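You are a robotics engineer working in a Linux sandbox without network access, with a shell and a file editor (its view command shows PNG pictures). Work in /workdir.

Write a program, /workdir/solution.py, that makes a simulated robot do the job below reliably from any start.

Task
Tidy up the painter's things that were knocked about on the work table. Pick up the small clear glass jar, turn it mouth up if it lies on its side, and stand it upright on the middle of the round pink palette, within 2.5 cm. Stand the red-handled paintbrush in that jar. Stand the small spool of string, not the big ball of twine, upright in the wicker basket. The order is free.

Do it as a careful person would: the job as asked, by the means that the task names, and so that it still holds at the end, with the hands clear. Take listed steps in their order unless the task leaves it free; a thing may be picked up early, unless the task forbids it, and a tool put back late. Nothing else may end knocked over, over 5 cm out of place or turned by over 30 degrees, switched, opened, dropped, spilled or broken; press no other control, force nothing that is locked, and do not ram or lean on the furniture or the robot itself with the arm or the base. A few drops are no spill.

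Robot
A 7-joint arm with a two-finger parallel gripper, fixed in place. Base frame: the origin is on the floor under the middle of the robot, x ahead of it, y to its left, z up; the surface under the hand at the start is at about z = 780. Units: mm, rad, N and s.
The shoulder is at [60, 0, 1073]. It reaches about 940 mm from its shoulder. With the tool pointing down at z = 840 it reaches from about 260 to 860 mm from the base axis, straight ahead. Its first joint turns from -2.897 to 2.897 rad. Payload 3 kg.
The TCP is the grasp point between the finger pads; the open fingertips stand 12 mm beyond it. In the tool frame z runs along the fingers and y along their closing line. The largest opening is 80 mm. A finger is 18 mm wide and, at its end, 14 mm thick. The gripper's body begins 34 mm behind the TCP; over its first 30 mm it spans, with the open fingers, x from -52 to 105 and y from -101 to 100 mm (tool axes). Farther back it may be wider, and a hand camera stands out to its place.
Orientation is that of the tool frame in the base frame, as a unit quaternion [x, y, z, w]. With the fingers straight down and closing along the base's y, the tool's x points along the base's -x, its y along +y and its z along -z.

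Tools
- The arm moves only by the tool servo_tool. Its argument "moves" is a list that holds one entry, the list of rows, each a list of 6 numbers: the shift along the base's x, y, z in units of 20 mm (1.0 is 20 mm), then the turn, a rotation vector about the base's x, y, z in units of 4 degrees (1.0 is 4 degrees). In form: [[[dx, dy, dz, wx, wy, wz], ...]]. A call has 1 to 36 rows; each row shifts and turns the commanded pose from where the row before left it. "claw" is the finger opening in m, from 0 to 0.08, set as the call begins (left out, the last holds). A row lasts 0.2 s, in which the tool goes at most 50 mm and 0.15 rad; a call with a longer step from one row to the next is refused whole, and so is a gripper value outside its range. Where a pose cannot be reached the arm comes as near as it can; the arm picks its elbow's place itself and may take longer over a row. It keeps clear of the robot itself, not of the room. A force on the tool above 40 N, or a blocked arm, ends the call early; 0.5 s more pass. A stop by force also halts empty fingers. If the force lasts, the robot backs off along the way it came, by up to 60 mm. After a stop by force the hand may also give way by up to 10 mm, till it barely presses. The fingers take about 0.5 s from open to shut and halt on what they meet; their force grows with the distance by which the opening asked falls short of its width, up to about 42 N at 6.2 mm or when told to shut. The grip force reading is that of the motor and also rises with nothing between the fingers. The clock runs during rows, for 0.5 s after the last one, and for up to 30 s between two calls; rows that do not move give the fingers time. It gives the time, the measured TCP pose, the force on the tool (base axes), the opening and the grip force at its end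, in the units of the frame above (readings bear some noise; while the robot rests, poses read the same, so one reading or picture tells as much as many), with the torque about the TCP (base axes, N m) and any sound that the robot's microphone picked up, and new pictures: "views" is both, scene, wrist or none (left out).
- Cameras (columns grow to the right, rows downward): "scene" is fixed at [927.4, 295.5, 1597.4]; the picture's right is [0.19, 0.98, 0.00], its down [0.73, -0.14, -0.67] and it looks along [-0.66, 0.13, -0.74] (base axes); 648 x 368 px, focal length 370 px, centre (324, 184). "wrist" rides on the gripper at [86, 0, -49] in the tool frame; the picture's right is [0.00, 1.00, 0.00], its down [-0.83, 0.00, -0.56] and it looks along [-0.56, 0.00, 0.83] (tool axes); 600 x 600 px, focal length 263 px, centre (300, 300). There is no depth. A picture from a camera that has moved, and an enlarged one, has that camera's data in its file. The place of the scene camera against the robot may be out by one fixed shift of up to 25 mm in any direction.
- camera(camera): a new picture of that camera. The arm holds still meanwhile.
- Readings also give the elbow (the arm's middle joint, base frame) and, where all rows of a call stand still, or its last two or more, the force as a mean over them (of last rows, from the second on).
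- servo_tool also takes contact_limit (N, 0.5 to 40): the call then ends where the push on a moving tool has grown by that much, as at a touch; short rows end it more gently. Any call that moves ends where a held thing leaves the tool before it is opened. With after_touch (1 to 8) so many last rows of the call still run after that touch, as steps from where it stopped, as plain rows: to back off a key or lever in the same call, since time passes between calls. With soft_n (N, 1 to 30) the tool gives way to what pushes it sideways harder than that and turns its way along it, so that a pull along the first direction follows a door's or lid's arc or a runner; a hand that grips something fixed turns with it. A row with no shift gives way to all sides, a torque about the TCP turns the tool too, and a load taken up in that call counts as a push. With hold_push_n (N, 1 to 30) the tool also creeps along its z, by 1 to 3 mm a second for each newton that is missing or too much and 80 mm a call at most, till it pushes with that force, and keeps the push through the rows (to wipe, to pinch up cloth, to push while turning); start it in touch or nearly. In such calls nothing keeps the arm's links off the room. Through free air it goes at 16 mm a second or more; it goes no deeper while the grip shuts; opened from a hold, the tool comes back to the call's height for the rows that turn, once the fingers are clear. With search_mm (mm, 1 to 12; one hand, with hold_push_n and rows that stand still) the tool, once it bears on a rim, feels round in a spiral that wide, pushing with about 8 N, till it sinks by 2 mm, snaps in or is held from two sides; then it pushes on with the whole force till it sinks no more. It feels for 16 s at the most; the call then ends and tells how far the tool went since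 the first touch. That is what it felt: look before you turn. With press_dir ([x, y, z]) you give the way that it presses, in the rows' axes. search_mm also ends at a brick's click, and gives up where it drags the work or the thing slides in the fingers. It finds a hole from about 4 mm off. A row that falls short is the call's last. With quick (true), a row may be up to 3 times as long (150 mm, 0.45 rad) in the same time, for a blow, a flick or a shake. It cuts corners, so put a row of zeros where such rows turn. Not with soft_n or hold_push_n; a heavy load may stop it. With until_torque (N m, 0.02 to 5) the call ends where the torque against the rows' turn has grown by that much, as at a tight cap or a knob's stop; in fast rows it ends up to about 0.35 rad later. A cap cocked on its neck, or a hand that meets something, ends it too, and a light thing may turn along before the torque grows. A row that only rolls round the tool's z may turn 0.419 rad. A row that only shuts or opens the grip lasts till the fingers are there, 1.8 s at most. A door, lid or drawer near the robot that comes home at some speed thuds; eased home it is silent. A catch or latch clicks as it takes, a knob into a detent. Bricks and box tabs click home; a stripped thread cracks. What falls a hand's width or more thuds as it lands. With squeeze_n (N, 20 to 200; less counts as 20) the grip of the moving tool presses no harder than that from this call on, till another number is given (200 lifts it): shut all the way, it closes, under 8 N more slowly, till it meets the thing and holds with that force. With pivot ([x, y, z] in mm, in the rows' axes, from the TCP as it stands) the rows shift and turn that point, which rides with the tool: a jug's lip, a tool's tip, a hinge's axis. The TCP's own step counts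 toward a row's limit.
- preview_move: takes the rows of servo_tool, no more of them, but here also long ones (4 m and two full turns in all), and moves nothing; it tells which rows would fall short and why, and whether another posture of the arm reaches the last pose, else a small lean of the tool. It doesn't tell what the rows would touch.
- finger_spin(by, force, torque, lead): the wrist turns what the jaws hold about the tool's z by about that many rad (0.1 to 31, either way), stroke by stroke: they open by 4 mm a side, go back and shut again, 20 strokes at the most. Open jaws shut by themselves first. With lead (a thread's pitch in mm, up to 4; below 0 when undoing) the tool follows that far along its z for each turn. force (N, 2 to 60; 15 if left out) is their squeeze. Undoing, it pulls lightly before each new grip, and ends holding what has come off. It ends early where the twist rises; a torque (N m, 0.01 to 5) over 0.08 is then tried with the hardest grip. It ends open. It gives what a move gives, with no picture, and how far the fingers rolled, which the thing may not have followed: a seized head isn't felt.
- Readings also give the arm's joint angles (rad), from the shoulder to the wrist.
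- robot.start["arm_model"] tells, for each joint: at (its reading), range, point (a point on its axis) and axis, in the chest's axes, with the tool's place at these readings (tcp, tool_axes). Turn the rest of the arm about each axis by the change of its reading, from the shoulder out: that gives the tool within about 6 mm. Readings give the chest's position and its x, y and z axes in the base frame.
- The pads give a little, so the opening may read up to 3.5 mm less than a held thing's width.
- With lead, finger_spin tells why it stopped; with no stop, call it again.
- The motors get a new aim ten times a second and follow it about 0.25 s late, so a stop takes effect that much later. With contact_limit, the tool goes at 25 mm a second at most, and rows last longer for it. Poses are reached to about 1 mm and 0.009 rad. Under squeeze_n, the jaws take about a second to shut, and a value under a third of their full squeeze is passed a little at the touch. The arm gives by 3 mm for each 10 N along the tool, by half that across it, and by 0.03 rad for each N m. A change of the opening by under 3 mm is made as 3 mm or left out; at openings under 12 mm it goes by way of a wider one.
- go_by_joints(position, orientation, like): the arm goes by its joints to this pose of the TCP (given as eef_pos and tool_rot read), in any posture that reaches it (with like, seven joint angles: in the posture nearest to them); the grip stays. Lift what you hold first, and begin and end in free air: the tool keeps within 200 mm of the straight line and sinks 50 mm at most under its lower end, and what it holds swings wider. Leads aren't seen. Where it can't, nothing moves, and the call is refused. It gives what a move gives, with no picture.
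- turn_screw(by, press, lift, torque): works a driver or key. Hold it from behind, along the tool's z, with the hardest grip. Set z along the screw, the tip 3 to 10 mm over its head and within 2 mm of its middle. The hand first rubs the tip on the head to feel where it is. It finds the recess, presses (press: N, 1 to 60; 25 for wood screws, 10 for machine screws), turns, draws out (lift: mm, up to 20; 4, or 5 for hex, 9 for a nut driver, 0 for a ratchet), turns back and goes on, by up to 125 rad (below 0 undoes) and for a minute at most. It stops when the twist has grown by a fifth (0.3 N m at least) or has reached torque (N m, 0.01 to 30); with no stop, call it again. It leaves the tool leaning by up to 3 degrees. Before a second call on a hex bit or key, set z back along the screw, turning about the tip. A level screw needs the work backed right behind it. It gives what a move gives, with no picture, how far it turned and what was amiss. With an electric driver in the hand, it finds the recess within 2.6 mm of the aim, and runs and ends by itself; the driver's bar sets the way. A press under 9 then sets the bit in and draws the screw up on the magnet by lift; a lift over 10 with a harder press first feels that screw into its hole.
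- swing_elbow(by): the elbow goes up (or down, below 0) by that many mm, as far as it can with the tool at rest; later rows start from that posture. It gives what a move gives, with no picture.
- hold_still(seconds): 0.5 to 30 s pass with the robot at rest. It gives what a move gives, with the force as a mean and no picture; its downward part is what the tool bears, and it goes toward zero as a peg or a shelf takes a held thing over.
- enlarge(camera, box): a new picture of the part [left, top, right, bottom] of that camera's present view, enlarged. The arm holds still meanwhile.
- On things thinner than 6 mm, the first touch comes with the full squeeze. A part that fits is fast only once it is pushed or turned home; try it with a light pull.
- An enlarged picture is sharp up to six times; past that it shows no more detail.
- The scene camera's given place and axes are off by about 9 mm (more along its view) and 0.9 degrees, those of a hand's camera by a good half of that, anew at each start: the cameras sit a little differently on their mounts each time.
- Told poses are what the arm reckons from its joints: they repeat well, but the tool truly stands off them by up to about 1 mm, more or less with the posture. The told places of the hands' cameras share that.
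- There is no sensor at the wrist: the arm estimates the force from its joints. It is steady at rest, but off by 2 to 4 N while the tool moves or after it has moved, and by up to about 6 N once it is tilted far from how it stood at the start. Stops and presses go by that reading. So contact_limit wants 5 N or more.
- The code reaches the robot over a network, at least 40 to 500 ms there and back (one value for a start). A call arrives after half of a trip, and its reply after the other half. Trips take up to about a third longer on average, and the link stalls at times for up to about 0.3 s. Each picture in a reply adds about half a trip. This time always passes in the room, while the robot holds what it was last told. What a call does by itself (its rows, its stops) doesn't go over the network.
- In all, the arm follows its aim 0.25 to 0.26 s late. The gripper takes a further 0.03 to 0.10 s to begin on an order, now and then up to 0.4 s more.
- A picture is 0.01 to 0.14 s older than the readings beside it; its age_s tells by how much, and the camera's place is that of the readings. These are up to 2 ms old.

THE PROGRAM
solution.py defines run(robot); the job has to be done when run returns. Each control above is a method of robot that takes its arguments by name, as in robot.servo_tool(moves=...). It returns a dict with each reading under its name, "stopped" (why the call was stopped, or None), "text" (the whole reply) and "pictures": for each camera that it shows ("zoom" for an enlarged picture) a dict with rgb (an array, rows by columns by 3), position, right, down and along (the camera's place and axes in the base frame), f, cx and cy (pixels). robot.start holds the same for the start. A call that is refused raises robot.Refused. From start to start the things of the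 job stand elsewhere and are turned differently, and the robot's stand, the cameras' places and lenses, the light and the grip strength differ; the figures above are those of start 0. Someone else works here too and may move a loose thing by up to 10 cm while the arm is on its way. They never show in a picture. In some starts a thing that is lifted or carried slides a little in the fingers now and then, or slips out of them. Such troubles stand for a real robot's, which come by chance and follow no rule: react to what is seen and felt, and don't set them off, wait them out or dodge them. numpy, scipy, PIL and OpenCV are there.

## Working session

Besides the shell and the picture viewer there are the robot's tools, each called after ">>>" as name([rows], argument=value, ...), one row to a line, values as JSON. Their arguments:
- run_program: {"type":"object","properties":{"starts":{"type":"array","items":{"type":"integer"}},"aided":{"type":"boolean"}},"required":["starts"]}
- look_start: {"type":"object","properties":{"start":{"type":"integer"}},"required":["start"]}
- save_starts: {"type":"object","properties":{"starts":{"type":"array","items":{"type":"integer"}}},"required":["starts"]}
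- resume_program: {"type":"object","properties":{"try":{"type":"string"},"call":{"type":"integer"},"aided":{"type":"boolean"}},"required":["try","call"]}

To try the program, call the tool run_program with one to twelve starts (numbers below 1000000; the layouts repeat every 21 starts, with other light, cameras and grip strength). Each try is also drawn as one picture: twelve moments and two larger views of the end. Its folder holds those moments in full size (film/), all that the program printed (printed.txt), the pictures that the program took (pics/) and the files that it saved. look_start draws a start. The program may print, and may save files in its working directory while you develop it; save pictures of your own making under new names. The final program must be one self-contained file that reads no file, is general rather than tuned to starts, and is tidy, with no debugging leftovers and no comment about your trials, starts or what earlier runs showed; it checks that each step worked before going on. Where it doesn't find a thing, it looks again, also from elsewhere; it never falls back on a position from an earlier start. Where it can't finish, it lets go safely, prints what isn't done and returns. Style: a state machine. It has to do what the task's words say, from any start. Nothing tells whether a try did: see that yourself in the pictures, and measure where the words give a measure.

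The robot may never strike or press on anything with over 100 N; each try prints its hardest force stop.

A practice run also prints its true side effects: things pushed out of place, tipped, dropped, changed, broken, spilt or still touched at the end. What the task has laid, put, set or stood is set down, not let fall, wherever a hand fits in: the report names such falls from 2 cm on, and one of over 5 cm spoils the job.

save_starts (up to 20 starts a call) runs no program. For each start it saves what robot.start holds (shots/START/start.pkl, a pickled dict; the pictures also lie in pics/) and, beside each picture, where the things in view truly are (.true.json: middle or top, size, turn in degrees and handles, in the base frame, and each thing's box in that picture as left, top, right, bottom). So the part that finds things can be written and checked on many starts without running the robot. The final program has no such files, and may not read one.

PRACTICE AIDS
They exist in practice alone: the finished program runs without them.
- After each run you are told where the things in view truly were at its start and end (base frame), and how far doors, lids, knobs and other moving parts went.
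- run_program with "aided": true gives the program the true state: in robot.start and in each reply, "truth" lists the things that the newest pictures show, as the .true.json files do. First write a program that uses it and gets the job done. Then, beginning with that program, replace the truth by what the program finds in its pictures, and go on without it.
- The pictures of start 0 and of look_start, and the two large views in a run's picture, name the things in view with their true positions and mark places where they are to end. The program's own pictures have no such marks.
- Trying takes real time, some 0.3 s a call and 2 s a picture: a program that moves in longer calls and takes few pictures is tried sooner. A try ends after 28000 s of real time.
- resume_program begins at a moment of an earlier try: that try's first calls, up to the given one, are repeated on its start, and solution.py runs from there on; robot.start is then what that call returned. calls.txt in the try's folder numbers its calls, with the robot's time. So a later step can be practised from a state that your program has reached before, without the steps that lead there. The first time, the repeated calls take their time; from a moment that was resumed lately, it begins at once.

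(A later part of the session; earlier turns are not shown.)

>>> run_program(starts=[4], aided=true)

```text
start 4: the program ran to its end; ended at 332 s after 170 calls; force stops 0; side effects: none; picture: runs/005_start4/film.png
truly, at the start (base frame, mm): brush jar middle [481.0, -14.0, 811.0], turned 4.0 degrees; round palette middle [517.0, 239.0, 786.0], turned -16.0 degrees; string spool middle [338.0, 304.0, 818.0], turned -31.0 degrees; wicker basket top [869.0, 56.0, 786.0], turned -20.0 degrees; wash brush middle [423.0, 66.0, 786.0], turned 26.0 degrees; wash brush jar top [481.0, -52.0, 810.0], turned 4.0 degrees; twine ball middle [490.0, -136.0, 829.0], turned 90.0 degrees
truly, at the end (base frame, mm): brush jar middle [515.0, 243.0, 834.0], turned 100.0 degrees; round palette middle [517.0, 239.0, 786.0], turned -16.0 degrees; string spool middle [875.0, 50.0, 824.0], turned -15.0 degrees; wicker basket top [869.0, 56.0, 786.0], turned -20.0 degrees; wash brush middle [423.0, 66.0, 786.0], turned 26.0 degrees; wash brush jar top [515.0, 243.0, 796.0], turned 100.0 degrees; twine offcut middle [410.0, 504.0, 782.0]
truly, parts that move: stickered laptop lid turns from 0 (shut) to 135 (open) degrees: 107 at the start, 107 to 107 on the way, 107 at the end
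Not done: the jar does not stand on the middle of the palette; the brush does not stand in the jar
```

```bash
cd /workdir; cut -c1-210 runs/005_start4/dev.txt | head -120
```

```text
SURVEY #0 t=0.0 
   search palette 0.99 seen 4.0 [517. 238. 786.] [0. 0. 1.] err [-0.47 -0.76 0. ] tilt0
   search basket 0.97 seen 2.1 [866.  56. 830.] [0. 0. 1.] err [-3.07 0.33] tiltNone
   search spool 0.97 seen 2.8 [337. 303. 818.] [0. 0. 1.] err [-0.96 -0.61 0. ] tilt0
   search jar 0.85 seen 2.4 [481. -12. 811.] [-0.    1.    0.03] err [-0.5  1.89 0.29] tilt89
   search brush 0.99 seen 2.6 [425.  67. 787.] [0.9  0.45 0.  ] err [1.93 0.85 0.78] tilt0
CHOOSE #8 t=11.8 
INSPECT #8 t=11.8 spool
   refit basket 0.97 seen 2.0 [865.  56. 830.] [0. 0. 1.] err [-3.76 0.43] tiltNone
   search basket 0.97 seen 2.0 [866.  56. 830.] [0. 0. 1.] err [-3.23 -0.06] tiltNone
   refit spool 0.97 seen 2.0 [337. 304. 818.] [0. 0. 1.] err [-0.89 -0.15 0. ] tilt0
   search spool 0.97 seen 2.0 [337. 304. 818.] [0. 0. 1.] err [-0.89 -0.15 0. ] tilt0
PREPARE #16 t=28.8 spool
   plan cost 3.3 of 24 home=True g=[337. 304. 841.][302. -10.] s=[865.  56. 847.][318. -10.] hold=[-10.6   0.   60.1]
APPROACH #17 t=28.8 spool
   refit spool 0.94 seen 1.0 [337. 304. 818.] [0. 0. 1.] err [-1.16 -0.33 0. ] tilt0
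GRASP #19 t=35.1 spool
   #21 t=40.0 z=840.7 w=71.9 ff=0.1 F=[-1.6, -1.2, -1.0] q=[ 0.37  0.13  0.45  2.63 -0.48  0.49 -0.87] 
   #22 t=42.0 z=840.7 w=45.3 ff=40.0 F=[-1.6, -1.1, -1.3] q=[ 0.37  0.13  0.45  2.63 -0.48  0.49 -0.87] 
CARRY #23 t=43.6 spool
   hold [-17.3  -0.4  74.8] -15.7 at [865.  57. 968.] err [ -0.03  1.57 -15.58] tilt1
   refit basket 0.73 seen 0.7 [870.  56. 830.] [0. 0. 1.] err [1.26 0.48] tiltNone
   plan cost 0.8 of 8 home=True g=[337. 304. 841.][302. -10.] s=[867.  59. 863.][318. -16.] hold=[-17.3  -0.4  74.8]
SET_DOWN #26 t=51.8 spool
   hold [-17.1   0.4  73.8] -16.4 at [867.  59. 983.] err [ 0.47 -0.14 -15.46] tilt6
   #29 t=59.6 z=875.5 w=45.3 ff=39.6 F=[-2.2, -0.5, -0.7] q=[ 0.01  1.    0.16  1.08 -0.43  0.92 -2.09] 
   #30 t=62.9 z=856.9 w=45.3 ff=40.1 F=[-1.8, -0.3, -1.3] q=[ 0.01  1.03  0.16  1.07 -0.43  0.89 -2.09] 
RELEASE #31 t=62.9 spool
   #32 t=65.2 z=857.2 w=72.2 ff=0.2 F=[-2.0, -0.8, -0.3] q=[ 0.01  1.03  0.16  1.07 -0.43  0.89 -2.09] 
SURVEY #33 t=67.5 spool
   search palette 0.99 seen 4.0 [517. 238. 786.] [0. 0. 1.] err [-0.26 -0.52 0. ] tilt0
   refit palette 0.99 seen 4.0 [517. 238. 786.] [0. 0. 1.] err [-0.26 -0.52 0. ] tilt0
   search basket 0.96 seen 2.1 [867.  56. 830.] [0. 0. 1.] err [-2.38 0.32] tiltNone
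   refit basket 0.96 seen 2.1 [867.  56. 830.] [0. 0. 1.] err [-2.37 0.31] tiltNone
   search spool 0.94 seen 3.0 [877.  49. 824.] [0. 0. 1.] err [ 1.65 -0.87 0. ] tilt0
   refit spool 0.94 seen 3.0 [877.  49. 824.] [0. 0. 1.] err [ 1.7 -0.84 0. ] tilt0
   search jar 0.85 seen 2.5 [481. -12. 811.] [-0.01  1.    0.03] err [-0.1  2.  0.41] tilt89
   refit jar 0.85 seen 2.5 [481. -12. 812.] [-0.01  1.    0.04] err [-0.11 2.06 0.58] tilt89
   search brush 0.98 seen 2.6 [425.  67. 787.] [0.89 0.45 0.01] err [2.08 0.83 1.05] tilt0
   refit brush 0.98 seen 2.6 [425.  67. 787.] [0.89 0.45 0.01] err [2.08 0.83 1.05] tilt0
CHOOSE #41 t=82.7 spool
INSPECT #41 t=82.7 jar
   refit palette 1.00 seen 2.0 [517. 239. 786.] [0. 0. 1.] err [-0.34 -0.4  0. ] tilt0
   search palette 1.00 seen 2.0 [517. 239. 786.] [0. 0. 1.] err [-0.34 -0.4  0. ] tilt0
   refit jar 0.77 seen 2.0 [480. -13. 813.] [-0.    1.    0.07] err [-0.66 0.54 1.81] tilt89
   search jar 0.77 seen 2.0 [480. -13. 813.] [-0.    1.    0.07] err [-0.68 0.53 1.74] tilt89
PREPARE #49 t=96.2 jar
   plan cost 3.2 of 18 home=True g=[480.  13. 819.][270. -41.] s=[519. 235. 852.][297.  45.] hold=[45.7 -0.  51.7]
APPROACH #50 t=96.2 jar
   refit jar 0.83 seen 1.0 [480. -13. 813.] [-0.    1.    0.07] err [-0.93 0.96 1.81] tilt89
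GRASP #52 t=103.3 jar
   #54 t=108.3 z=820.0 w=80.0 ff=0.0 F=[0.5, -0.5, -0.4] q=[ 0.16  0.29  0.07  2.47 -1.01  0.89 -0.48] 
   #55 t=110.2 z=819.9 w=61.1 ff=40.5 F=[0.4, -0.3, -0.4] q=[ 0.16  0.29  0.07  2.47 -1.01  0.9  -0.48] 
CARRY #56 t=111.9 jar
   hold [43.  -0.1 52.8] 44.0 at [511. 186. 885.] err [ 0.48 -1.12 0.7 ] tilt2
   refit palette 1.00 seen 0.6 [514. 244. 786.] [0. 0. 1.] err [-2.9 5.  0. ] tilt0
   plan cost 0.0 of 8 home=True g=[480.  13. 819.][270. -41.] s=[517. 239. 851.][298.  44.] hold=[43.  -0.1 52.8]
SET_DOWN #59 t=118.5 jar
   hold [43.4  0.4 51.8] 45.1 at [517. 239. 882.] err [ 0.08 -0.67 0.06] tilt3
   #62 t=126.7 z=863.3 w=61.1 ff=40.2 F=[-1.1, -0.6, 0.0] q=[ 0.17  0.37  0.11  2.2   0.89  0.99 -2.44] 
   #63 t=128.2 z=861.7 w=61.1 ff=39.9 F=[-0.5, -1.3, 1.0] q=[ 0.17  0.38  0.12  2.2   0.89  0.99 -2.45] stopped in row 4: the force on the tool changed by as much as was asked; the commanded pose now lies on th
RELEASE #64 t=128.2 jar
   #65 t=130.4 z=861.7 w=80.0 ff=0.1 F=[-0.5, -1.3, 0.5] q=[ 0.17  0.38  0.12  2.2   0.89  0.99 -2.45] 
SURVEY #66 t=132.8 jar
   search palette 0.80 seen 4.0 [517. 238. 786.] [0. 0. 1.] err [ 0.26 -0.8  0. ] tilt0
   refit palette 0.80 seen 4.0 [517. 238. 786.] [0. 0. 1.] err [ 0.26 -0.79 0. ] tilt0
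   search basket 0.97 seen 2.1 [866.  57. 830.] [0. 0. 1.] err [-2.61 0.63] tiltNone
   refit basket 0.97 seen 2.1 [866.  57. 830.] [0. 0. 1.] err [-2.59 0.61] tiltNone
   search spool 0.95 seen 3.0 [876.  49. 824.] [0. 0. 1.] err [ 0.58 -0.73 0. ] tilt0
   refit spool 0.95 seen 3.0 [876.  49. 824.] [0. 0. 1.] err [ 0.61 -0.73 0. ] tilt0
   search jar 0.68 seen 0.3 [ 233. -371.  810.] [-0.    1.    0.01] err [-282.31 -613.53 -23.64] tilt0
   refit jar 0.34 seen 4.0 [516. 241. 826.] [0. 0. 1.] err [ 1.48 -1.91 -8.5 ] tilt0
   search brush 0.99 seen 2.6 [425.  67. 787.] [0.89 0.45 0.  ] err [2.15 0.91 0.97] tilt0
   refit brush 0.99 seen 2.6 [425.  67. 787.] [0.89 0.45 0.  ] err [2.15 0.91 0.97] tilt0
CHOOSE #74 t=147.6 jar
INSPECT #74 t=147.6 jar
   refit palette 0.87 seen 2.0 [516. 238. 786.] [0. 0. 1.] err [-0.58 -0.58 0. ] tilt0
   search palette 0.87 seen 2.0 [516. 238. 786.] [0. 0. 1.] err [-0.58 -0.58 0. ] tilt0
   refit jar 0.21 seen 2.0 [ 215. -382.  810.] [-0.01  1.   -0.01] err [-299.55 -625.28 -23.62] tilt0
   search jar 0.29 seen 2.0 [ 204. -412.  813.] [ 1.   -0.01  0.08] err [-311.49 -655.39 -20.76] tilt0
SURVEY #82 t=164.2 jar
   search palette 0.80 seen 4.0 [517. 238. 786.] [0. 0. 1.] err [ 0.31 -0.81 0. ] tilt0
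   refit palette 0.80 seen 4.0 [517. 238. 786.] [0. 0. 1.] err [ 0.31 -0.81 0. ] tilt0
   search basket 0.97 seen 2.1 [866.  56. 830.] [0. 0. 1.] err [-2.61 0.33] tiltNone
   refit basket 0.97 seen 2.1 [866.  56. 830.] [0. 0. 1.] err [-2.6  0.32] tiltNone
   search spool 0.95 seen 3.0 [876.  49. 824.] [0. 0. 1.] err [ 0.6 -0.64 0. ] tilt0
   refit spool 0.94 seen 3.0 [875.  49. 824.] [0. 0. 1.] err [ 0.3 -0.76 0. ] tilt0
   search jar 0.70 seen 0.3 [ 233. -366.  810.] [-0.    1.    0.01] err [-282.44 -608.6  -23.72] tilt0
   search brush 0.99 seen 2.6 [425.  67. 787.] [0.9  0.45 0.  ] err [2.08 1.18 0.78] tilt0
   refit brush 0.99 seen 2.6 [425.  67. 787.] [0.9  0.45 0.  ] err [2.08 1.18 0.78] tilt0
CHOOSE #90 t=178.8 jar
INSPECT #90 t=178.8 jar
   refit palette 0.88 seen 2.0 [517. 239. 786.] [0. 0. 1.] err [-0.43 -0.49 0. ] tilt0
   search palette 0.88 seen 2.0 [517. 239. 786.] [0. 0. 1.] err [-0.43 -0.49 0. ] tilt0
   refit jar 0.19 seen 2.0 [ 216. -375.  810.] [-0.01  1.    0.01] err [-298.94 -617.85 -23.63] tilt0
   search jar 0.25 seen 1.3 [ 214. -202.  811.] [-0.04  1.   -0.01] err [-300.56 -445.2  -23.44] tilt0
SURVEY #98 t=194.9 jar
   search palette 0.80 seen 4.0 [517. 238. 786.] [0. 0. 1.] err [ 0.36 -0.92 0. ] tilt0
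   refit palette 0.80 seen 4.0 [517. 238. 786.] [0. 0. 1.] err [ 0.36 -0.92 0. ] tilt0
   search basket 0.97 seen 2.1 [866.  56. 830.] [0. 0. 1.] err [-2.6  0.44] tiltNone
   refit basket 0.97 seen 2.1 [866.  56. 830.] [0. 0. 1.] err [-2.58 0.43] tiltNone
   search spool 0.93 seen 3.0 [876.  49. 824.] [0. 0. 1.] err [ 1.28 -0.78 0. ] tilt0
   refit spool 0.93 seen 3.0 [876.  49. 824.] [0. 0. 1.] err [ 1.14 -0.89 0. ] tilt0
   search jar 0.67 seen 0.3 [ 233. -368.  810.] [0.   1.   0.01] err [-282.29 -610.78 -23.63] tilt0
   search brush 0.99 seen 2.6 [425.  67. 787.] [0.89 0.45 0.  ] err [2.17 1.11 0.92] tilt0
   refit brush 0.99 seen 2.6 [425.  67. 787.] [0.89 0.45 0.  ] err [2.17 1.11 0.92] tilt0
CHOOSE #106 t=209.0 jar
INSPECT #106 t=209.0 jar
   refit palette 0.87 seen 2.0 [517. 238. 786.] [0. 0. 1.] err [-0.47 -0.53 0. ] tilt0
   search palette 0.87 seen 2.0 [517. 238. 786.] [0. 0. 1.] err [-0.47 -0.53 0. ] tilt0
   refit jar 0.20 seen 2.0 [ 215. -379.  810.] [-0.01  1.   -0.  ] err [-299.59 -622.27 -23.82] tilt0
   search jar 0.30 seen 2.0 [ 203. -445.  814.] [1.   0.   0.09] err [-311.94 -687.95 -20.25] tilt0
SURVEY #114 t=225.2 jar
   search palette 0.80 seen 4.0 [517. 238. 786.] [0. 0. 1.] err [ 0.36 -0.8  0. ] tilt0
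   refit palette 0.80 seen 4.0 [517. 238. 786.] [0. 0. 1.] err [ 0.36 -0.79 0. ] tilt0
   search basket 0.96 seen 2.1 [866.  57. 830.] [0. 0. 1.] err [-2.58 0.67] tiltNone
   refit basket 0.96 seen 2.1 [866.  57. 830.] [0. 0. 1.] err [-2.56 0.67] tiltNone
   search spool 0.92 seen 3.0 [876.  49. 824.] [0. 0. 1.] err [ 1.41 -0.76 0. ] tilt0
   refit spool 0.92 seen 3.0 [876.  49. 824.] [0. 0. 1.] err [ 1.3 -0.85 0. ] tilt0
   search jar 0.67 seen 0.3 [ 232. -370.  810.] [-0.    1.    0.01] err [-282.73 -612.77 -23.64] tilt0
```

View /workdir/runs/005_start4/film.png

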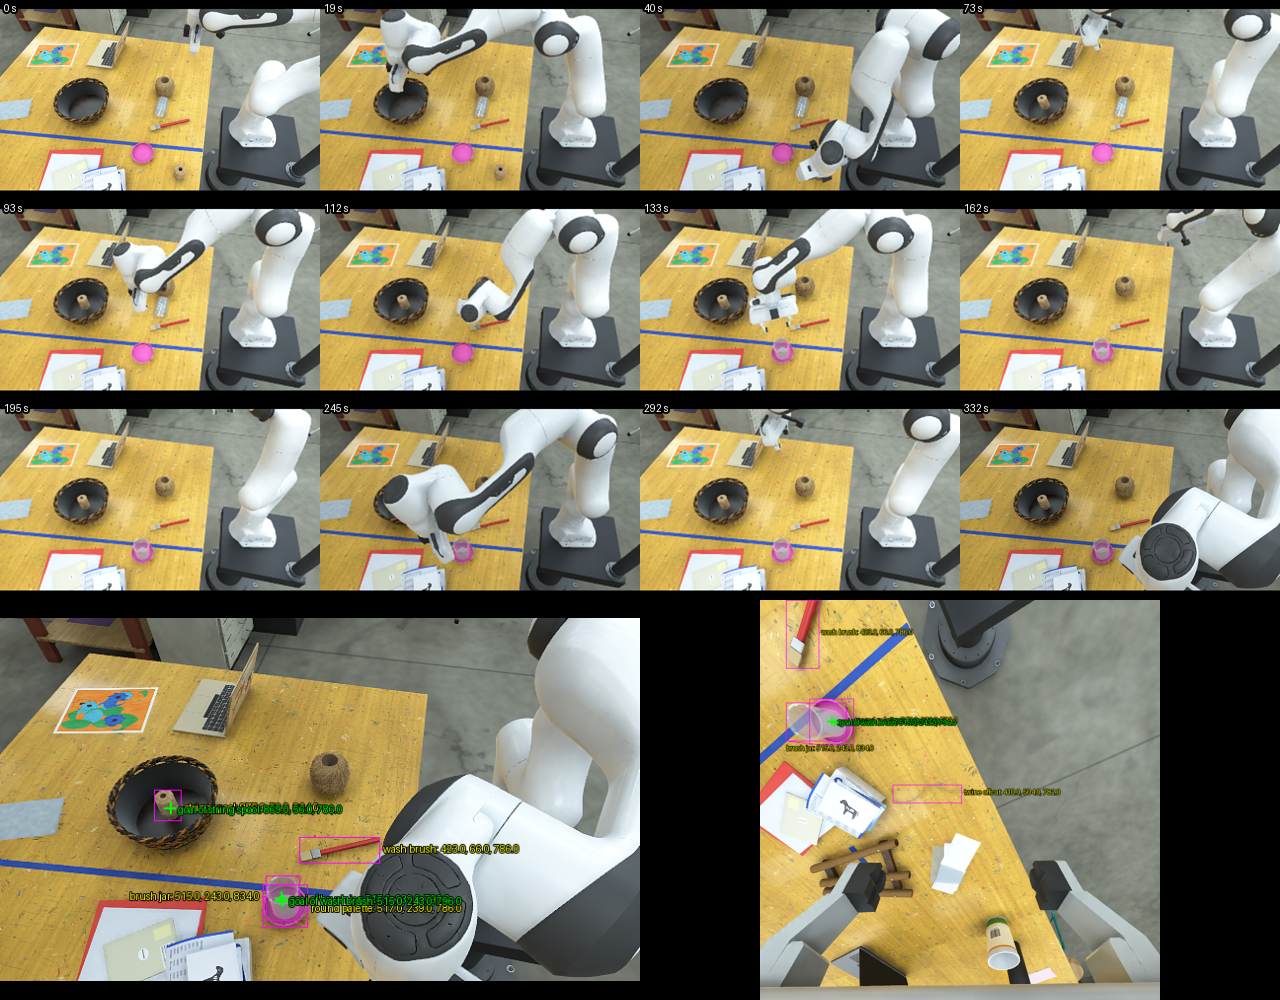

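```bash
cd /workdir; ls; wc -l src/*.py; cat build.sh
```

```text
__pycache__
build.sh
dev
pics
runs
shots
solution.py
src
start0
  161 src/a_head.py
  399 src/b_eyes.py
  306 src/c_plan.py
  388 src/d_job.py
   69 src/z_dev.py
 1323 total
#!/bin/bash
cd /workdir
if [ "$1" = final ]; then cat src/a_head.py src/b_eyes.py src/c_plan.py src/d_job.py > solution.py
else cat src/a_head.py src/b_eyes.py src/c_plan.py src/d_job.py src/z_dev.py > solution.py; fi
python3 -m py_compile solution.py && wc -l solution.py
```

```bash
cd /workdir; cat src/a_head.py src/b_eyes.py
```

```text
"""Tidy the painter's things: spool into the basket, jar onto the palette, brush into the jar.

The hand camera is calibrated on the grain of the table. Things are found by fitting their
outlines to its pictures, and whatever else stands about is carved out of the same pictures.
A state machine moves one thing at a time, and looks before each grasp and each release.

Units are mm and rad. A pose is (x, y, z, heading, lean): the closing line of the fingers stays
level, the camera's side of the hand points along the heading, and the hand leans toward it.
"""
import itertools
from collections import Counter, namedtuple
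from enum import Enum, auto
from functools import cached_property

import cv2
import numpy as np
from scipy import ndimage
from scipy.optimize import least_squares
from scipy.spatial.transform import Rotation

TABLE = 780.0
UP = np.array([0.0, 0.0, 1.0])
CAMERA = np.array([86.0, 0.0, -49.0])
FULL_OPENING = 80.0

# Every thing is a body of revolution about a rod that runs from its foot to its top.
# rims: (station, radius, rounding) of both ends; flank: (station, radius) of both ends.
Shape = namedtuple("Shape", "name colour length radius floor rims flank")
Rod = namedtuple("Rod", "foot axis")

JAR = Shape("jar", "glass", 85, 32, 4, ((2, 28, 2), (81, 30.5, 3.5)), ((4, 30), (72, 30)))
SPOOL = Shape("spool", "tan", 76, 23, 0, ((5, 18, 5), (70, 17, 6)), ((6, 23), (68, 23)))
BRUSH = Shape("brush", "red", 200, 6.5, 0, ((0, 6.5, 0), (145, 6.5, 0)), ((3, 6.5), (142, 6.5)))
PALETTE = Shape("palette", "pink", 12, 50, 3, ((0, 49, 0), (12, 50, 0)), ((0, 49), (12, 50)))
BASKET = Shape("basket", "dark", 101, 132, 6, ((4, 98, 4), (92, 121, 9)), ((6, 102), (88, 126)))
SHAPES = (PALETTE, BASKET, BRUSH, JAR, SPOOL)
LOOSE = (SPOOL, JAR, BRUSH)
HOME_OF = {SPOOL: BASKET, JAR: PALETTE, BRUSH: JAR}
FERRULE, BRISTLES, HEAD_RADIUS = (148, 166), (173, 196), 13.0


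# ---------------------------------------------------------------------------------- geometry

def unit(v):
    return v / np.maximum(np.linalg.norm(v, axis=-1, keepdims=True), 1e-9)


def level(azimuth):
    return np.array([np.cos(azimuth), np.sin(azimuth), 0.0])


def bearing(v):
    return np.arctan2(v[..., 1], v[..., 0])


def level_distance(a, b):
    return np.linalg.norm((a - b)[..., :2], axis=-1)


def wrap(angle):
    return (angle + np.pi) % (2 * np.pi) - np.pi


def ramp(value, zero, one):
    return np.clip((value - zero) / (one - zero), 0, 1)


def tool_axes(pose):
    """The tool's axes as columns, for one pose or an array of them."""
    ch, sh, cl, sl = (f(pose[..., k]) for k in (3, 4) for f in (np.cos, np.sin))
    return np.stack([np.stack([cl * ch, cl * sh, -sl], -1), np.stack([sh, -ch, 0 * sh], -1),
                     np.stack([-sl * ch, -sl * sh, -cl], -1)], -1)


def to_world(pose, points):
    return pose[..., None, :3] + points @ np.swapaxes(tool_axes(pose), -1, -2)


def shifted(pose, by):
    return pose + np.append(by, (0.0, 0.0))


def backed(pose, distance):
    """The pose drawn back along the fingers."""
    out = pose.copy()
    out[..., :3] -= distance * tool_axes(pose)[..., 2]
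    return out


def station(rod, distance):
    return rod.foot + np.multiply.outer(distance, rod.axis)


def middle(shape, rod):
    return station(rod, shape.length / 2)


def is_upright(rod):
    return rod.axis[2] > 0.95


def rod_in_tool(pose, rod):
    axes = tool_axes(pose)
    return Rod((rod.foot - pose[:3]) @ axes, rod.axis @ axes)


def rod_in_world(pose, hold):
    axes = tool_axes(pose)
    return Rod(pose[:3] + axes @ hold.foot, axes @ hold.axis)


def box_points(*spans, step=14.0):
    """Points on the faces of a box that is given by its three spans."""
    ticks = [np.linspace(a, b, int(np.ceil(abs(b - a) / step)) + 1) for a, b in spans]
    points = np.array(list(itertools.product(*ticks)))
    return points[np.any([np.isin(points[:, k], spans[k]) for k in range(3)], axis=0)]


def finger_parts(opening):
    """Corners of the convex parts of both fingers, in tool axes."""
    tip = box_points((-9, 9), (0, 14), (-9, 12), step=30)
    shank = np.vstack([box_points((-9, 9), (4, 14), (-10, -9), step=30),
                       box_points((-11, 11), (10, 28), (-34, -24), step=30)])
    return [(part + (0, opening / 2, 0)) * (1, side, 1) for part in (tip, shank) for side in (1, -1)]


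def hand_points():
    """Points on the palm, its two attachments and the last link of the arm, in tool axes."""
    around = np.linspace(0, 2 * np.pi, 12, endpoint=False)
    link = [(45 * np.cos(a), 45 * np.sin(a), z) for a in around for z in (-105, -135, -165)]
    return np.vstack([box_points((-20, 20), (-100, 100), (-34, -34), step=20),
                      box_points((-28, 28), (-101, 101), (-90, -90), step=50),
                      box_points((-52, -30), (-17, 17), (-78, -38), step=22),
                      box_points((78, 105), (-14, 14), (-70, -38), step=30),
                      box_points((-25, 25), (-95, -60), (-140, -105), step=50), link])


def surface_points(shape, rod):
    stations = np.linspace(0, shape.length, shape.length // 20 + 2)
    across = unit(np.cross(rod.axis, (0.3, 0.9, 0.1)))
    angles = np.linspace(0, 2 * np.pi, 10, endpoint=False)
    ring = np.c_[np.cos(angles), np.sin(angles)] @ [across, np.cross(rod.axis, across)]
    return (station(rod, stations)[:, None] + shape.radius * ring).reshape(-1, 3)


def distance_to(shape, rod, points):
    """How far points lie outside a thing. Only the basket counts as hollow."""
    along = (points - rod.foot) @ rod.axis
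    out = np.sqrt(np.maximum(np.sum((points - rod.foot) ** 2, -1) - along ** 2, 0))
    if shape is BASKET:
        (s0, r0, _), (s1, r1, thickness) = shape.rims
        share = ramp((along - s0) * (s1 - s0) + (out - r0) * (r1 - r0), 0,
                     (s1 - s0) ** 2 + (r1 - r0) ** 2)
        return np.hypot(along - s0 - share * (s1 - s0), out - r0 - share * (r1 - r0)) - thickness
    beyond, out = np.abs(along - shape.length / 2) - shape.length / 2, out - shape.radius
    return (np.hypot(np.maximum(beyond, 0), np.maximum(out, 0))
            + np.minimum(np.maximum(beyond, out), 0))


HAND = hand_points()


# ------------------------------------------------------------------------------------ vision

def table_colour(rgb):
    """The median colour of the yellow table top, or None where too little of it shows."""
    r, g, b = rgb[:380:2, ::2].reshape(-1, 3).T.astype(float) + 8
    yellow = (b < 0.66 * g) & (g > 0.6 * r) & (g < 1.08 * r) & (g > 100)
    if yellow.mean() < 0.1:
        return None
    unclipped = yellow & (r < 260)
    redness = np.median((r / g)[unclipped if unclipped.sum() > 300 else yellow])
    return np.median(g[yellow]) * np.array([redness, 1.0, np.median((b / g)[yellow])])


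def colour_maps(rgb, table):
    """How much each pixel looks like each material, judged against the table's own colour."""
    logs = np.log((cv2.GaussianBlur(rgb.astype(np.float32), (0, 0), 0.8) + 8) / np.float32(table))
    light, blue = logs[..., 1], logs[..., 2] - logs[..., 1]
    warm = logs[..., 0] - light + 0.3 * blue
    soft_blue, soft_warm = (cv2.GaussianBlur(m, (0, 0), 1.2) for m in (blue, warm))
    pink = ramp(blue, 0.6, 0.95) * ramp(warm, 0.3, 0.6)
    red = ramp(warm, 0.25, 0.65) * ramp(blue, 1.0, 0.8)
    off_grey = warm - 0.3 * blue + 0.21, blue - 0.69
    chroma, white = np.hypot(*off_grey), light + np.minimum(np.minimum(*off_grey), 0)
    tan = (ramp(blue, 0.1, 0.25) * ramp(blue, 0.7, 0.55) * ramp(soft_warm, 0.02, 0.07)
           * ramp(warm, 0.42, 0.3) * ramp(light, -1.2, -0.85) * ramp(light, 0.2, 0.1))
    dark = cv2.morphologyEx(ramp(light, -0.5, -0.9), cv2.MORPH_CLOSE, disc(4))
    wood = (soft_blue < 0.15) & (light > -0.55) & (np.abs(soft_warm) < 0.17)
    sheen = (soft_blue < 0.45) & (light > 0.2 * soft_blue) & (np.abs(soft_warm) < 0.06)
    flat = wood | sheen | (pink > 0.5) | ((blue > 1.15) & (warm < 0.1))
    flat = cv2.morphologyEx(flat.astype(np.float32), cv2.MORPH_OPEN, disc(2))
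    return {"pink": pink, "red": red, "tan": tan, "dark": dark, "grey": ramp(chroma, 0.4, 0.15),
            "glass": ramp(chroma, 0.66, 0.2) * ramp(white, -0.75, -0.4),
            "wood": wood.astype(np.float32),
            "flat": cv2.morphologyEx(flat, cv2.MORPH_CLOSE, disc(2))}


def disc(radius):
    return cv2.getStructuringElement(cv2.MORPH_ELLIPSE, (2 * radius + 1, 2 * radius + 1))


def outline(shape, rod, eye):
    """Points on the outline of a thing as seen from the eye, with their outward directions."""
    height = (eye - rod.foot) @ rod.axis
    across = eye - rod.foot - height * rod.axis + 1e-6
    toward = unit(across)
    frame = np.array([toward, np.cross(rod.axis, toward)])
    (s0, r0), (s1, r1) = shape.flank
    grazing = (r0 + (r1 - r0) * (height - s0) / (s1 - s0)) / np.linalg.norm(across)
    spacing = max(3.0, shape.radius / 10)
    points, tangents, outward = [], [], []
    for (s, radius, rounding), end in zip(shape.rims, (-1, 1)):
        angles = np.linspace(0, 2 * np.pi, int(2 * np.pi * radius / spacing), endpoint=False)
        angles = angles[(np.cos(angles) > grazing) != (end * (height - s) > 0)]
        radial = np.c_[np.cos(angles), np.sin(angles)] @ frame
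        points.append(station(rod, s) + radius * radial)
        tangents.append(np.c_[-np.sin(angles), np.cos(angles)] @ frame)
        outward.append(np.c_[radial + end * rod.axis, np.full(len(angles), rounding)])
    if abs(grazing) < 1:
        share = np.linspace(0, 1, max(2, int((s1 - s0) / spacing)))
        for side in (-1, 1):
            radial = np.array([grazing, side * np.sqrt(1 - grazing ** 2)]) @ frame
            a, b = station(rod, s0) + r0 * radial, station(rod, s1) + r1 * radial
            points.append(a + np.outer(share, b - a))
            tangents.append(np.tile(b - a, (len(share), 1)))
            outward.append(np.tile(np.append(radial, 0), (len(share), 1)))
    points, outward = np.vstack(points), np.vstack(outward)
    normals = unit(np.cross(np.vstack(tangents), points - eye))
    normals *= np.where(np.sum(normals * outward[:, :3], 1) < 0, -1, 1)[:, None]
    return points + outward[:, 3:] * normals, normals


class Camera:
    """Where the hand camera is at some moment, and what the hand leaves it to see."""

    def __init__(self, told_place, told_axes, lens, mount, tcp, tool, opening):
        self.told_place, self.told_axes, self.lens = told_place, told_axes, lens
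        self.tcp, self.tool, self.opening = tcp, tool, opening
        self.remount(mount)

    def remount(self, mount):
        self.eye = self.told_place + self.told_axes @ mount[:3]
        self.axes = self.told_axes @ Rotation.from_rotvec(mount[3:]).as_matrix()

    def project(self, points):
        local = (points - self.eye) @ self.axes
        return self.lens.centre + self.lens.f * local[..., :2] / np.maximum(local[..., 2:], 1.0)

    def on_plane(self, pixels, z=TABLE):
        rays = np.c_[(pixels - self.lens.centre) / self.lens.f, np.ones(len(pixels))] @ self.axes.T
        return self.eye + rays * ((z - self.eye[2]) / np.minimum(rays[:, 2:], -1e-3))

    def cover(self, points, margin=0):
        """The mask of the pixels that a convex body covers."""
        mask = np.zeros(self.lens.size, np.uint8)
        if np.all((points - self.eye) @ self.axes[:, 2] > 1):
            corners = np.clip(self.project(points), -3000, 3000).astype(np.int32)
            cv2.fillConvexPoly(mask, cv2.convexHull(corners), 1)
        return (cv2.dilate(mask, disc(margin)) if margin else mask) > 0

    def cover_of(self, shape, rod, margin=0):
        mask = self.cover(outline(shape, rod, self.eye)[0], margin)
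        if shape is BRUSH:
            ends = station(rod, np.array([FERRULE[0], shape.length]))
            head = ends[:, None] + HEAD_RADIUS * np.vstack([np.eye(3), -np.eye(3)])
            mask |= self.cover(head.reshape(-1, 3), margin)
        return mask

    @cached_property
    def clear(self):
        """1 where the hand does not hide the room."""
        hidden = np.any([self.cover(self.tcp + part @ self.tool.T, 7)
                         for part in finger_parts(self.opening)], axis=0)
        palm_edge = self.project(self.tcp + self.tool @ (20.0, 0.0, -34.0))
        hidden[int(palm_edge[1]) - 16:] = True
        return (~hidden).astype(np.float32)

    def hide(self, shape, rod):
        self.clear[self.cover_of(shape, rod, 5)] = 0

    @staticmethod
    def sample(image, pixels):
        where = np.moveaxis(pixels[..., ::-1] - 0.5, -1, 0)
        return ndimage.map_coordinates(image, where, order=1, mode="constant")

    def sees(self, pixels):
        return self.sample(self.clear, pixels) > 0.99


Lens = namedtuple("Lens", "f centre size")


class View(Camera):
    """A picture of the hand camera."""

    def __init__(self, reply, mount, table):
        picture = reply["pictures"]["wrist"]
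        self.rgb = picture["rgb"]
        super().__init__(np.array(picture["position"]),
                         np.array([picture[k] for k in ("right", "down", "along")]).T,
                         Lens(picture["f"], np.array([picture["cx"], picture["cy"]]),
                              self.rgb.shape[:2]),
                         mount, np.array(reply["eef_pos"]),
                         Rotation.from_quat(reply["tool_rot"]).as_matrix(), reply["width"])
        own = table_colour(self.rgb)
        self.table = table if own is None else own
        self.maps = colour_maps(self.rgb, self.table)

    @cached_property
    def grain(self):
        """Places and descriptors of the marks on the table top."""
        near_wood = cv2.morphologyEx(self.maps["wood"], cv2.MORPH_CLOSE, disc(5)).astype(np.uint8)
        marks, descriptors = cv2.SIFT_create(1200, contrastThreshold=0.012).detectAndCompute(
            cv2.cvtColor(self.rgb, cv2.COLOR_RGB2GRAY), near_wood)
        return np.array([m.pt for m in marks]).reshape(-1, 2) + 0.25, descriptors


class Mount:
    """The error of the hand camera's mount, found from marks that several pictures share."""

    ENOUGH_VIEWS = 11

    def __init__(self):
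        self.error = np.zeros(6)
        self.views, self.pairs = [], []

    def learn(self, view):
        if len(self.views) >= self.ENOUGH_VIEWS or len(view.grain[0]) < 12:
            return
        self.pairs += [pair for other in self.views[-5:] if (pair := self.match(view, other))]
        self.views.append(view)
        if self.pairs:
            self.error = least_squares(self.misfit, self.error, loss="soft_l1", f_scale=0.7,
                                       x_scale=[1, 1, 1, 0.002, 0.002, 0.002]).x
            for known in self.views:
                known.remount(self.error)

    @staticmethod
    def match(one, other):
        (a, a_looks), (b, b_looks) = one.grain, other.grain
        near = np.linalg.norm(one.on_plane(a)[:, None] - other.on_plane(b), axis=2) < 45
        found = cv2.BFMatcher().knnMatch(a_looks, b_looks, 2, mask=near.astype(np.uint8))
        good = [m[0] for m in found if len(m) == 2 and m[0].distance < 0.75 * m[1].distance]
        if len(good) < 12:
            return None
        a, b = a[[m.queryIdx for m in good]], b[[m.trainIdx for m in good]]
        plane, agree = cv2.findHomography(a, b, cv2.RANSAC, 1.5)
        if plane is None or agree.sum() < 12:
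            return None
        return one, other, a[agree.ravel() > 0], b[agree.ravel() > 0]

    def misfit(self, error):
        for view in self.views:
            view.remount(error)
        return np.concatenate([error / (10, 10, 10, 0.02, 0.02, 0.02)]
                              + [(one.on_plane(a) - other.on_plane(b))[:, :2].ravel()
                                 for one, other, a, b in self.pairs])


# A posture turns a few numbers into a rod: where they start, and how far each may stray.
Posture = namedtuple("Posture", "build start spread")
Fit = namedtuple("Fit", "rod score seen")


def standing(shape, point, z=TABLE, inverted=False):
    def build(p):
        foot = np.array([p[0], p[1], z])
        return Rod(foot + shape.length * UP, -UP) if inverted else Rod(foot, UP)
    return Posture(build, point[:2], (50, 50))


def lying(shape, point, azimuth, slope=0.0, z=TABLE):
    def build(p):
        axis = np.cos(p[3]) * level(p[2]) + np.sin(p[3]) * UP
        height = z + (shape.flank[0][1] * np.cos(p[3]) + shape.length / 2 * abs(np.sin(p[3])))
        return Rod(np.array([p[0], p[1], height]) - axis * shape.length / 2, axis)
    return Posture(build, (point[0], point[1], azimuth, slope), (50, 50, 1.0, 0.1))


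def leaning(foot, axis):
    """A rod with its foot at a known height, free to lean any way."""
    return Posture(lambda p: Rod(np.array([p[0], p[1], foot[2]]), unit(np.array([p[2], p[3], 1]))),
                   (*foot[:2], *axis[:2] / axis[2]), (10, 10, 0.5, 0.5))


def gripped(view, hold, turn=0.0):
    """A held rod that may have slid along itself, or turned about the closing line."""
    reach = hold.foot @ hold.axis
    pivot = hold.foot - reach * hold.axis

    def build(p):
        axis = Rotation.from_rotvec((0, p[2], 0)).apply(hold.axis)
        foot = pivot + (reach + p[0]) * axis + p[1] * np.cross((0, 1, 0), axis) + (0, p[3], 0)
        return Rod(view.tcp + view.tool @ foot, view.tool @ axis)
    return Posture(build, (0, 0, turn, 0), (15, 3, 0.3, 1))


def edge_offsets(view, shape, rod, reach):
    """For the points of a thing's outline: how far off, in pixels, its colour really ends."""
    points, normals = outline(shape, rod, view.eye)
    pixels = view.project(points)
    out = view.project(points + normals) - pixels
    scale = np.maximum(np.linalg.norm(out, axis=1), 1e-6)
    steps = np.arange(-10, 11) * np.maximum(reach * scale / 8, 0.5)[:, None]
    probes = pixels[:, None] + unit(out)[:, None] * steps[..., None]
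    profile = view.sample(view.maps[shape.colour], probes)
    drop = (profile[:, :-4] + profile[:, 1:-3] - profile[:, 3:-1] - profile[:, 4:]) / 2
    drop = np.maximum(drop, 0) * view.sees(probes[:, :-4]) * view.sees(probes[:, 4:])
    ticks = np.arange(-8, 9)
    peak = np.argmax(drop * np.exp(-(ticks / 9.0) ** 2), axis=1)
    near = drop ** 2 * (np.abs(ticks - ticks[peak][:, None]) <= 2)
    offset = np.sum(near * steps[:, 2:-2], 1) / (near.sum(1) + 1e-9)
    return points, normals * scale[:, None], offset, drop[np.arange(len(peak)), peak], scale


def outline_score(shape, rod, views):
    """The contrast along a thing's outline (1 at best), and how much of the outline shows."""
    contrasts, total = [], 0
    for view in views:
        points, normals = outline(shape, rod, view.eye)
        pixels = view.project(points)
        out = view.project(points + normals) - pixels
        step = unit(out) * np.maximum(0.08 * shape.radius * np.linalg.norm(out, axis=1), 2)[:, None]
        shown = view.sees(pixels - step) & view.sees(pixels + step)
        inside, outside = (view.sample(view.maps[shape.colour], (pixels + k * step)[shown])
                           for k in (-1, 1))
        contrasts.append(inside - outside)
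        total += len(points) / len(views)
    contrasts = np.concatenate(contrasts)
    return contrasts.sum() / max(len(contrasts), 0.3 * total), len(contrasts) / total


def fit(shape, posture, views, reaches=(16, 12, 8, 5, 3, 3)):
    """Move a thing's outline onto the edges of its colour in all the views."""
    start, spread = np.array(posture.start, float), np.array(posture.spread, float)
    values = start.copy()
    for reach in reaches:
        rod = posture.build(values)
        nudged = [posture.build(values + nudge) for nudge in 1e-3 * np.diag(spread)]
        shifts = np.array([n.foot - rod.foot for n in nudged]) * 1e3
        turns = np.cross(rod.axis, [n.axis for n in nudged]) * 1e3
        rows, wanted = [np.eye(len(values))], [(start - values) / spread]
        for view in views:
            points, normals, offset, drop, scale = edge_offsets(view, shape, rod, reach)
            weight = 0.5 * drop / np.hypot(1, offset / np.maximum(0.4 * reach * scale, 0.7))
            motion = normals @ shifts.T + np.cross(points - rod.foot, normals) @ turns.T
            rows.append(weight[:, None] * motion)
            wanted.append(weight * offset)
        values += spread * np.linalg.lstsq(np.vstack(rows), np.concatenate(wanted), rcond=None)[0]
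    rod = posture.build(values)
    return Fit(rod, *outline_score(shape, rod, views))


def mean_colour(views, colour, points):
    """A colour's strength at points in space, over the views that see them."""
    total, count = 0.0, 0.0
    for view in views:
        pixels = view.project(points)
        shown = view.sees(pixels)
        total, count = total + shown * view.sample(view.maps[colour], pixels), count + shown
    return total / np.maximum(count, 1)


def floor_grid(centre, reach, step):
    xs, ys = (np.arange(c - reach, c + reach, step) for c in centre[:2])
    return np.stack(np.meshgrid(xs, ys, [TABLE], indexing="ij"), -1)[:, :, 0]


def table_top(views, grid):
    """The cells of a floor grid that lie on the table."""
    wood = ndimage.binary_opening(mean_colour(views, "wood", grid) > 0.5, iterations=3)
    top = np.zeros(wood.shape, np.uint8)
    if wood.any():
        cv2.fillConvexPoly(top, cv2.convexHull(cv2.findNonZero(wood.astype(np.uint8))), 1)
    return top > 0


def blobs(shape, views, grid, allowed, lies, count=8):
    """The most likely places and directions for a thing, from its colour seen from above."""
    step = grid[1, 0, 0] - grid[0, 0, 0]
    half = shape.rims[1][0] / 2
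    colour = mean_colour(views, shape.colour, grid + UP * (shape.radius if lies else half))
    border = max(8.0, 0.3 * shape.radius)
    span = int((np.hypot(half, shape.radius) + border) / step) + 1
    x, y = np.mgrid[-span:span + 1, -span:span + 1] * step
    azimuths = np.arange(0, np.pi, min(np.pi / 8, shape.radius / half)) if lies else [0.0]
    responses = []
    for a in azimuths:
        along, across = x * np.cos(a) + y * np.sin(a), y * np.cos(a) - x * np.sin(a)
        out = (np.maximum(np.abs(along) - half, np.abs(across) - shape.radius) if lies
               else np.hypot(x, y) - 0.9 * shape.radius)
        inside, around = out <= 0, (out > step / 2) & (out <= border + step / 2)
        responses.append(cv2.filter2D(colour, -1, inside / inside.sum() - around / around.sum()))
    best = np.max(responses, axis=0) * allowed
    peaks = np.argwhere((best > 0.2) & (best == ndimage.maximum_filter(best, int(40 / step))))
    return [(grid[i, j], azimuths[np.argmax([r[i, j] for r in responses])])
            for i, j in sorted(peaks, key=lambda p: -best[p[0], p[1]])[:count]]


def judged(shape, found, views):
    """Temper the score of an outline by what else the thing has to show."""
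    def along(colour, span):
        return mean_colour(views, colour, station(found.rod, np.linspace(*span, 6))).mean()

    if shape is BRUSH:
        ferrule = ramp(along("grey", FERRULE) - along("grey", BRISTLES), 0, 0.6)
        return found._replace(score=found.score * (0.55 + 0.45 * ferrule))
    if shape is JAR:
        return found._replace(score=found.score * (1 - 0.6 * along("tan", (20, 65))))
    return found


def rest_height(point, things):
    """The height of what a thing stands on at this point."""
    for shape in (BASKET, PALETTE):
        if shape in things and level_distance(point, things[shape].foot) < 0.6 * shape.radius:
            return things[shape].foot[2] + shape.floor
    return TABLE


def postures_in_jar(jar):
    for azimuth in np.arange(0, 2 * np.pi, np.pi / 6):
        yield leaning(station(jar, JAR.floor) - 20 * level(azimuth), unit(level(azimuth) + 2 * UP))


def search(shape, views, grid, allowed, things):
    """The best fit of a thing within the allowed cells, given the things that may carry it."""
    postures = []
    if shape is not BRUSH:
        for point, _ in blobs(shape, views, grid, allowed, False):
            z = rest_height(point, things) if shape in LOOSE else TABLE
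            postures.append(standing(shape, point, z))
            if shape is JAR:
                postures.append(standing(shape, point, z, inverted=True))
    if shape in LOOSE:
        for point, azimuth in blobs(shape, views, grid, allowed, True):
            for a in (azimuth, azimuth + np.pi):
                to_middle = (shape.length - shape.rims[1][0]) / 2 * level(a)
                postures.append(lying(shape, point + to_middle, a))
    if shape is BRUSH and JAR in things and is_upright(things[JAR]):
        postures += postures_in_jar(things[JAR])
    fits = [judged(shape, fit(shape, posture, views), views) for posture in postures]
    return max(fits, key=lambda found: found.score, default=Fit(None, 0.0, 0.0))


def refit(shape, rod, views, things):
    """Fit a thing again, starting from where it was last seen."""
    centre = middle(shape, rod)
    if abs(rod.axis[2]) > 0.95 and shape is not BRUSH:
        z = rest_height(centre, things) if shape in LOOSE else TABLE
        posture = standing(shape, centre, z, inverted=rod.axis[2] < 0)
    elif rod.axis[2] > 0.7:
        posture = leaning(*rod)
    else:
        posture = lying(shape, centre, bearing(rod.axis), np.arcsin(rod.axis[2]))
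        if len(views) == 1:
            posture = posture._replace(spread=posture.spread[:3] + (0.001,))
    return judged(shape, fit(shape, posture, views), views)
```

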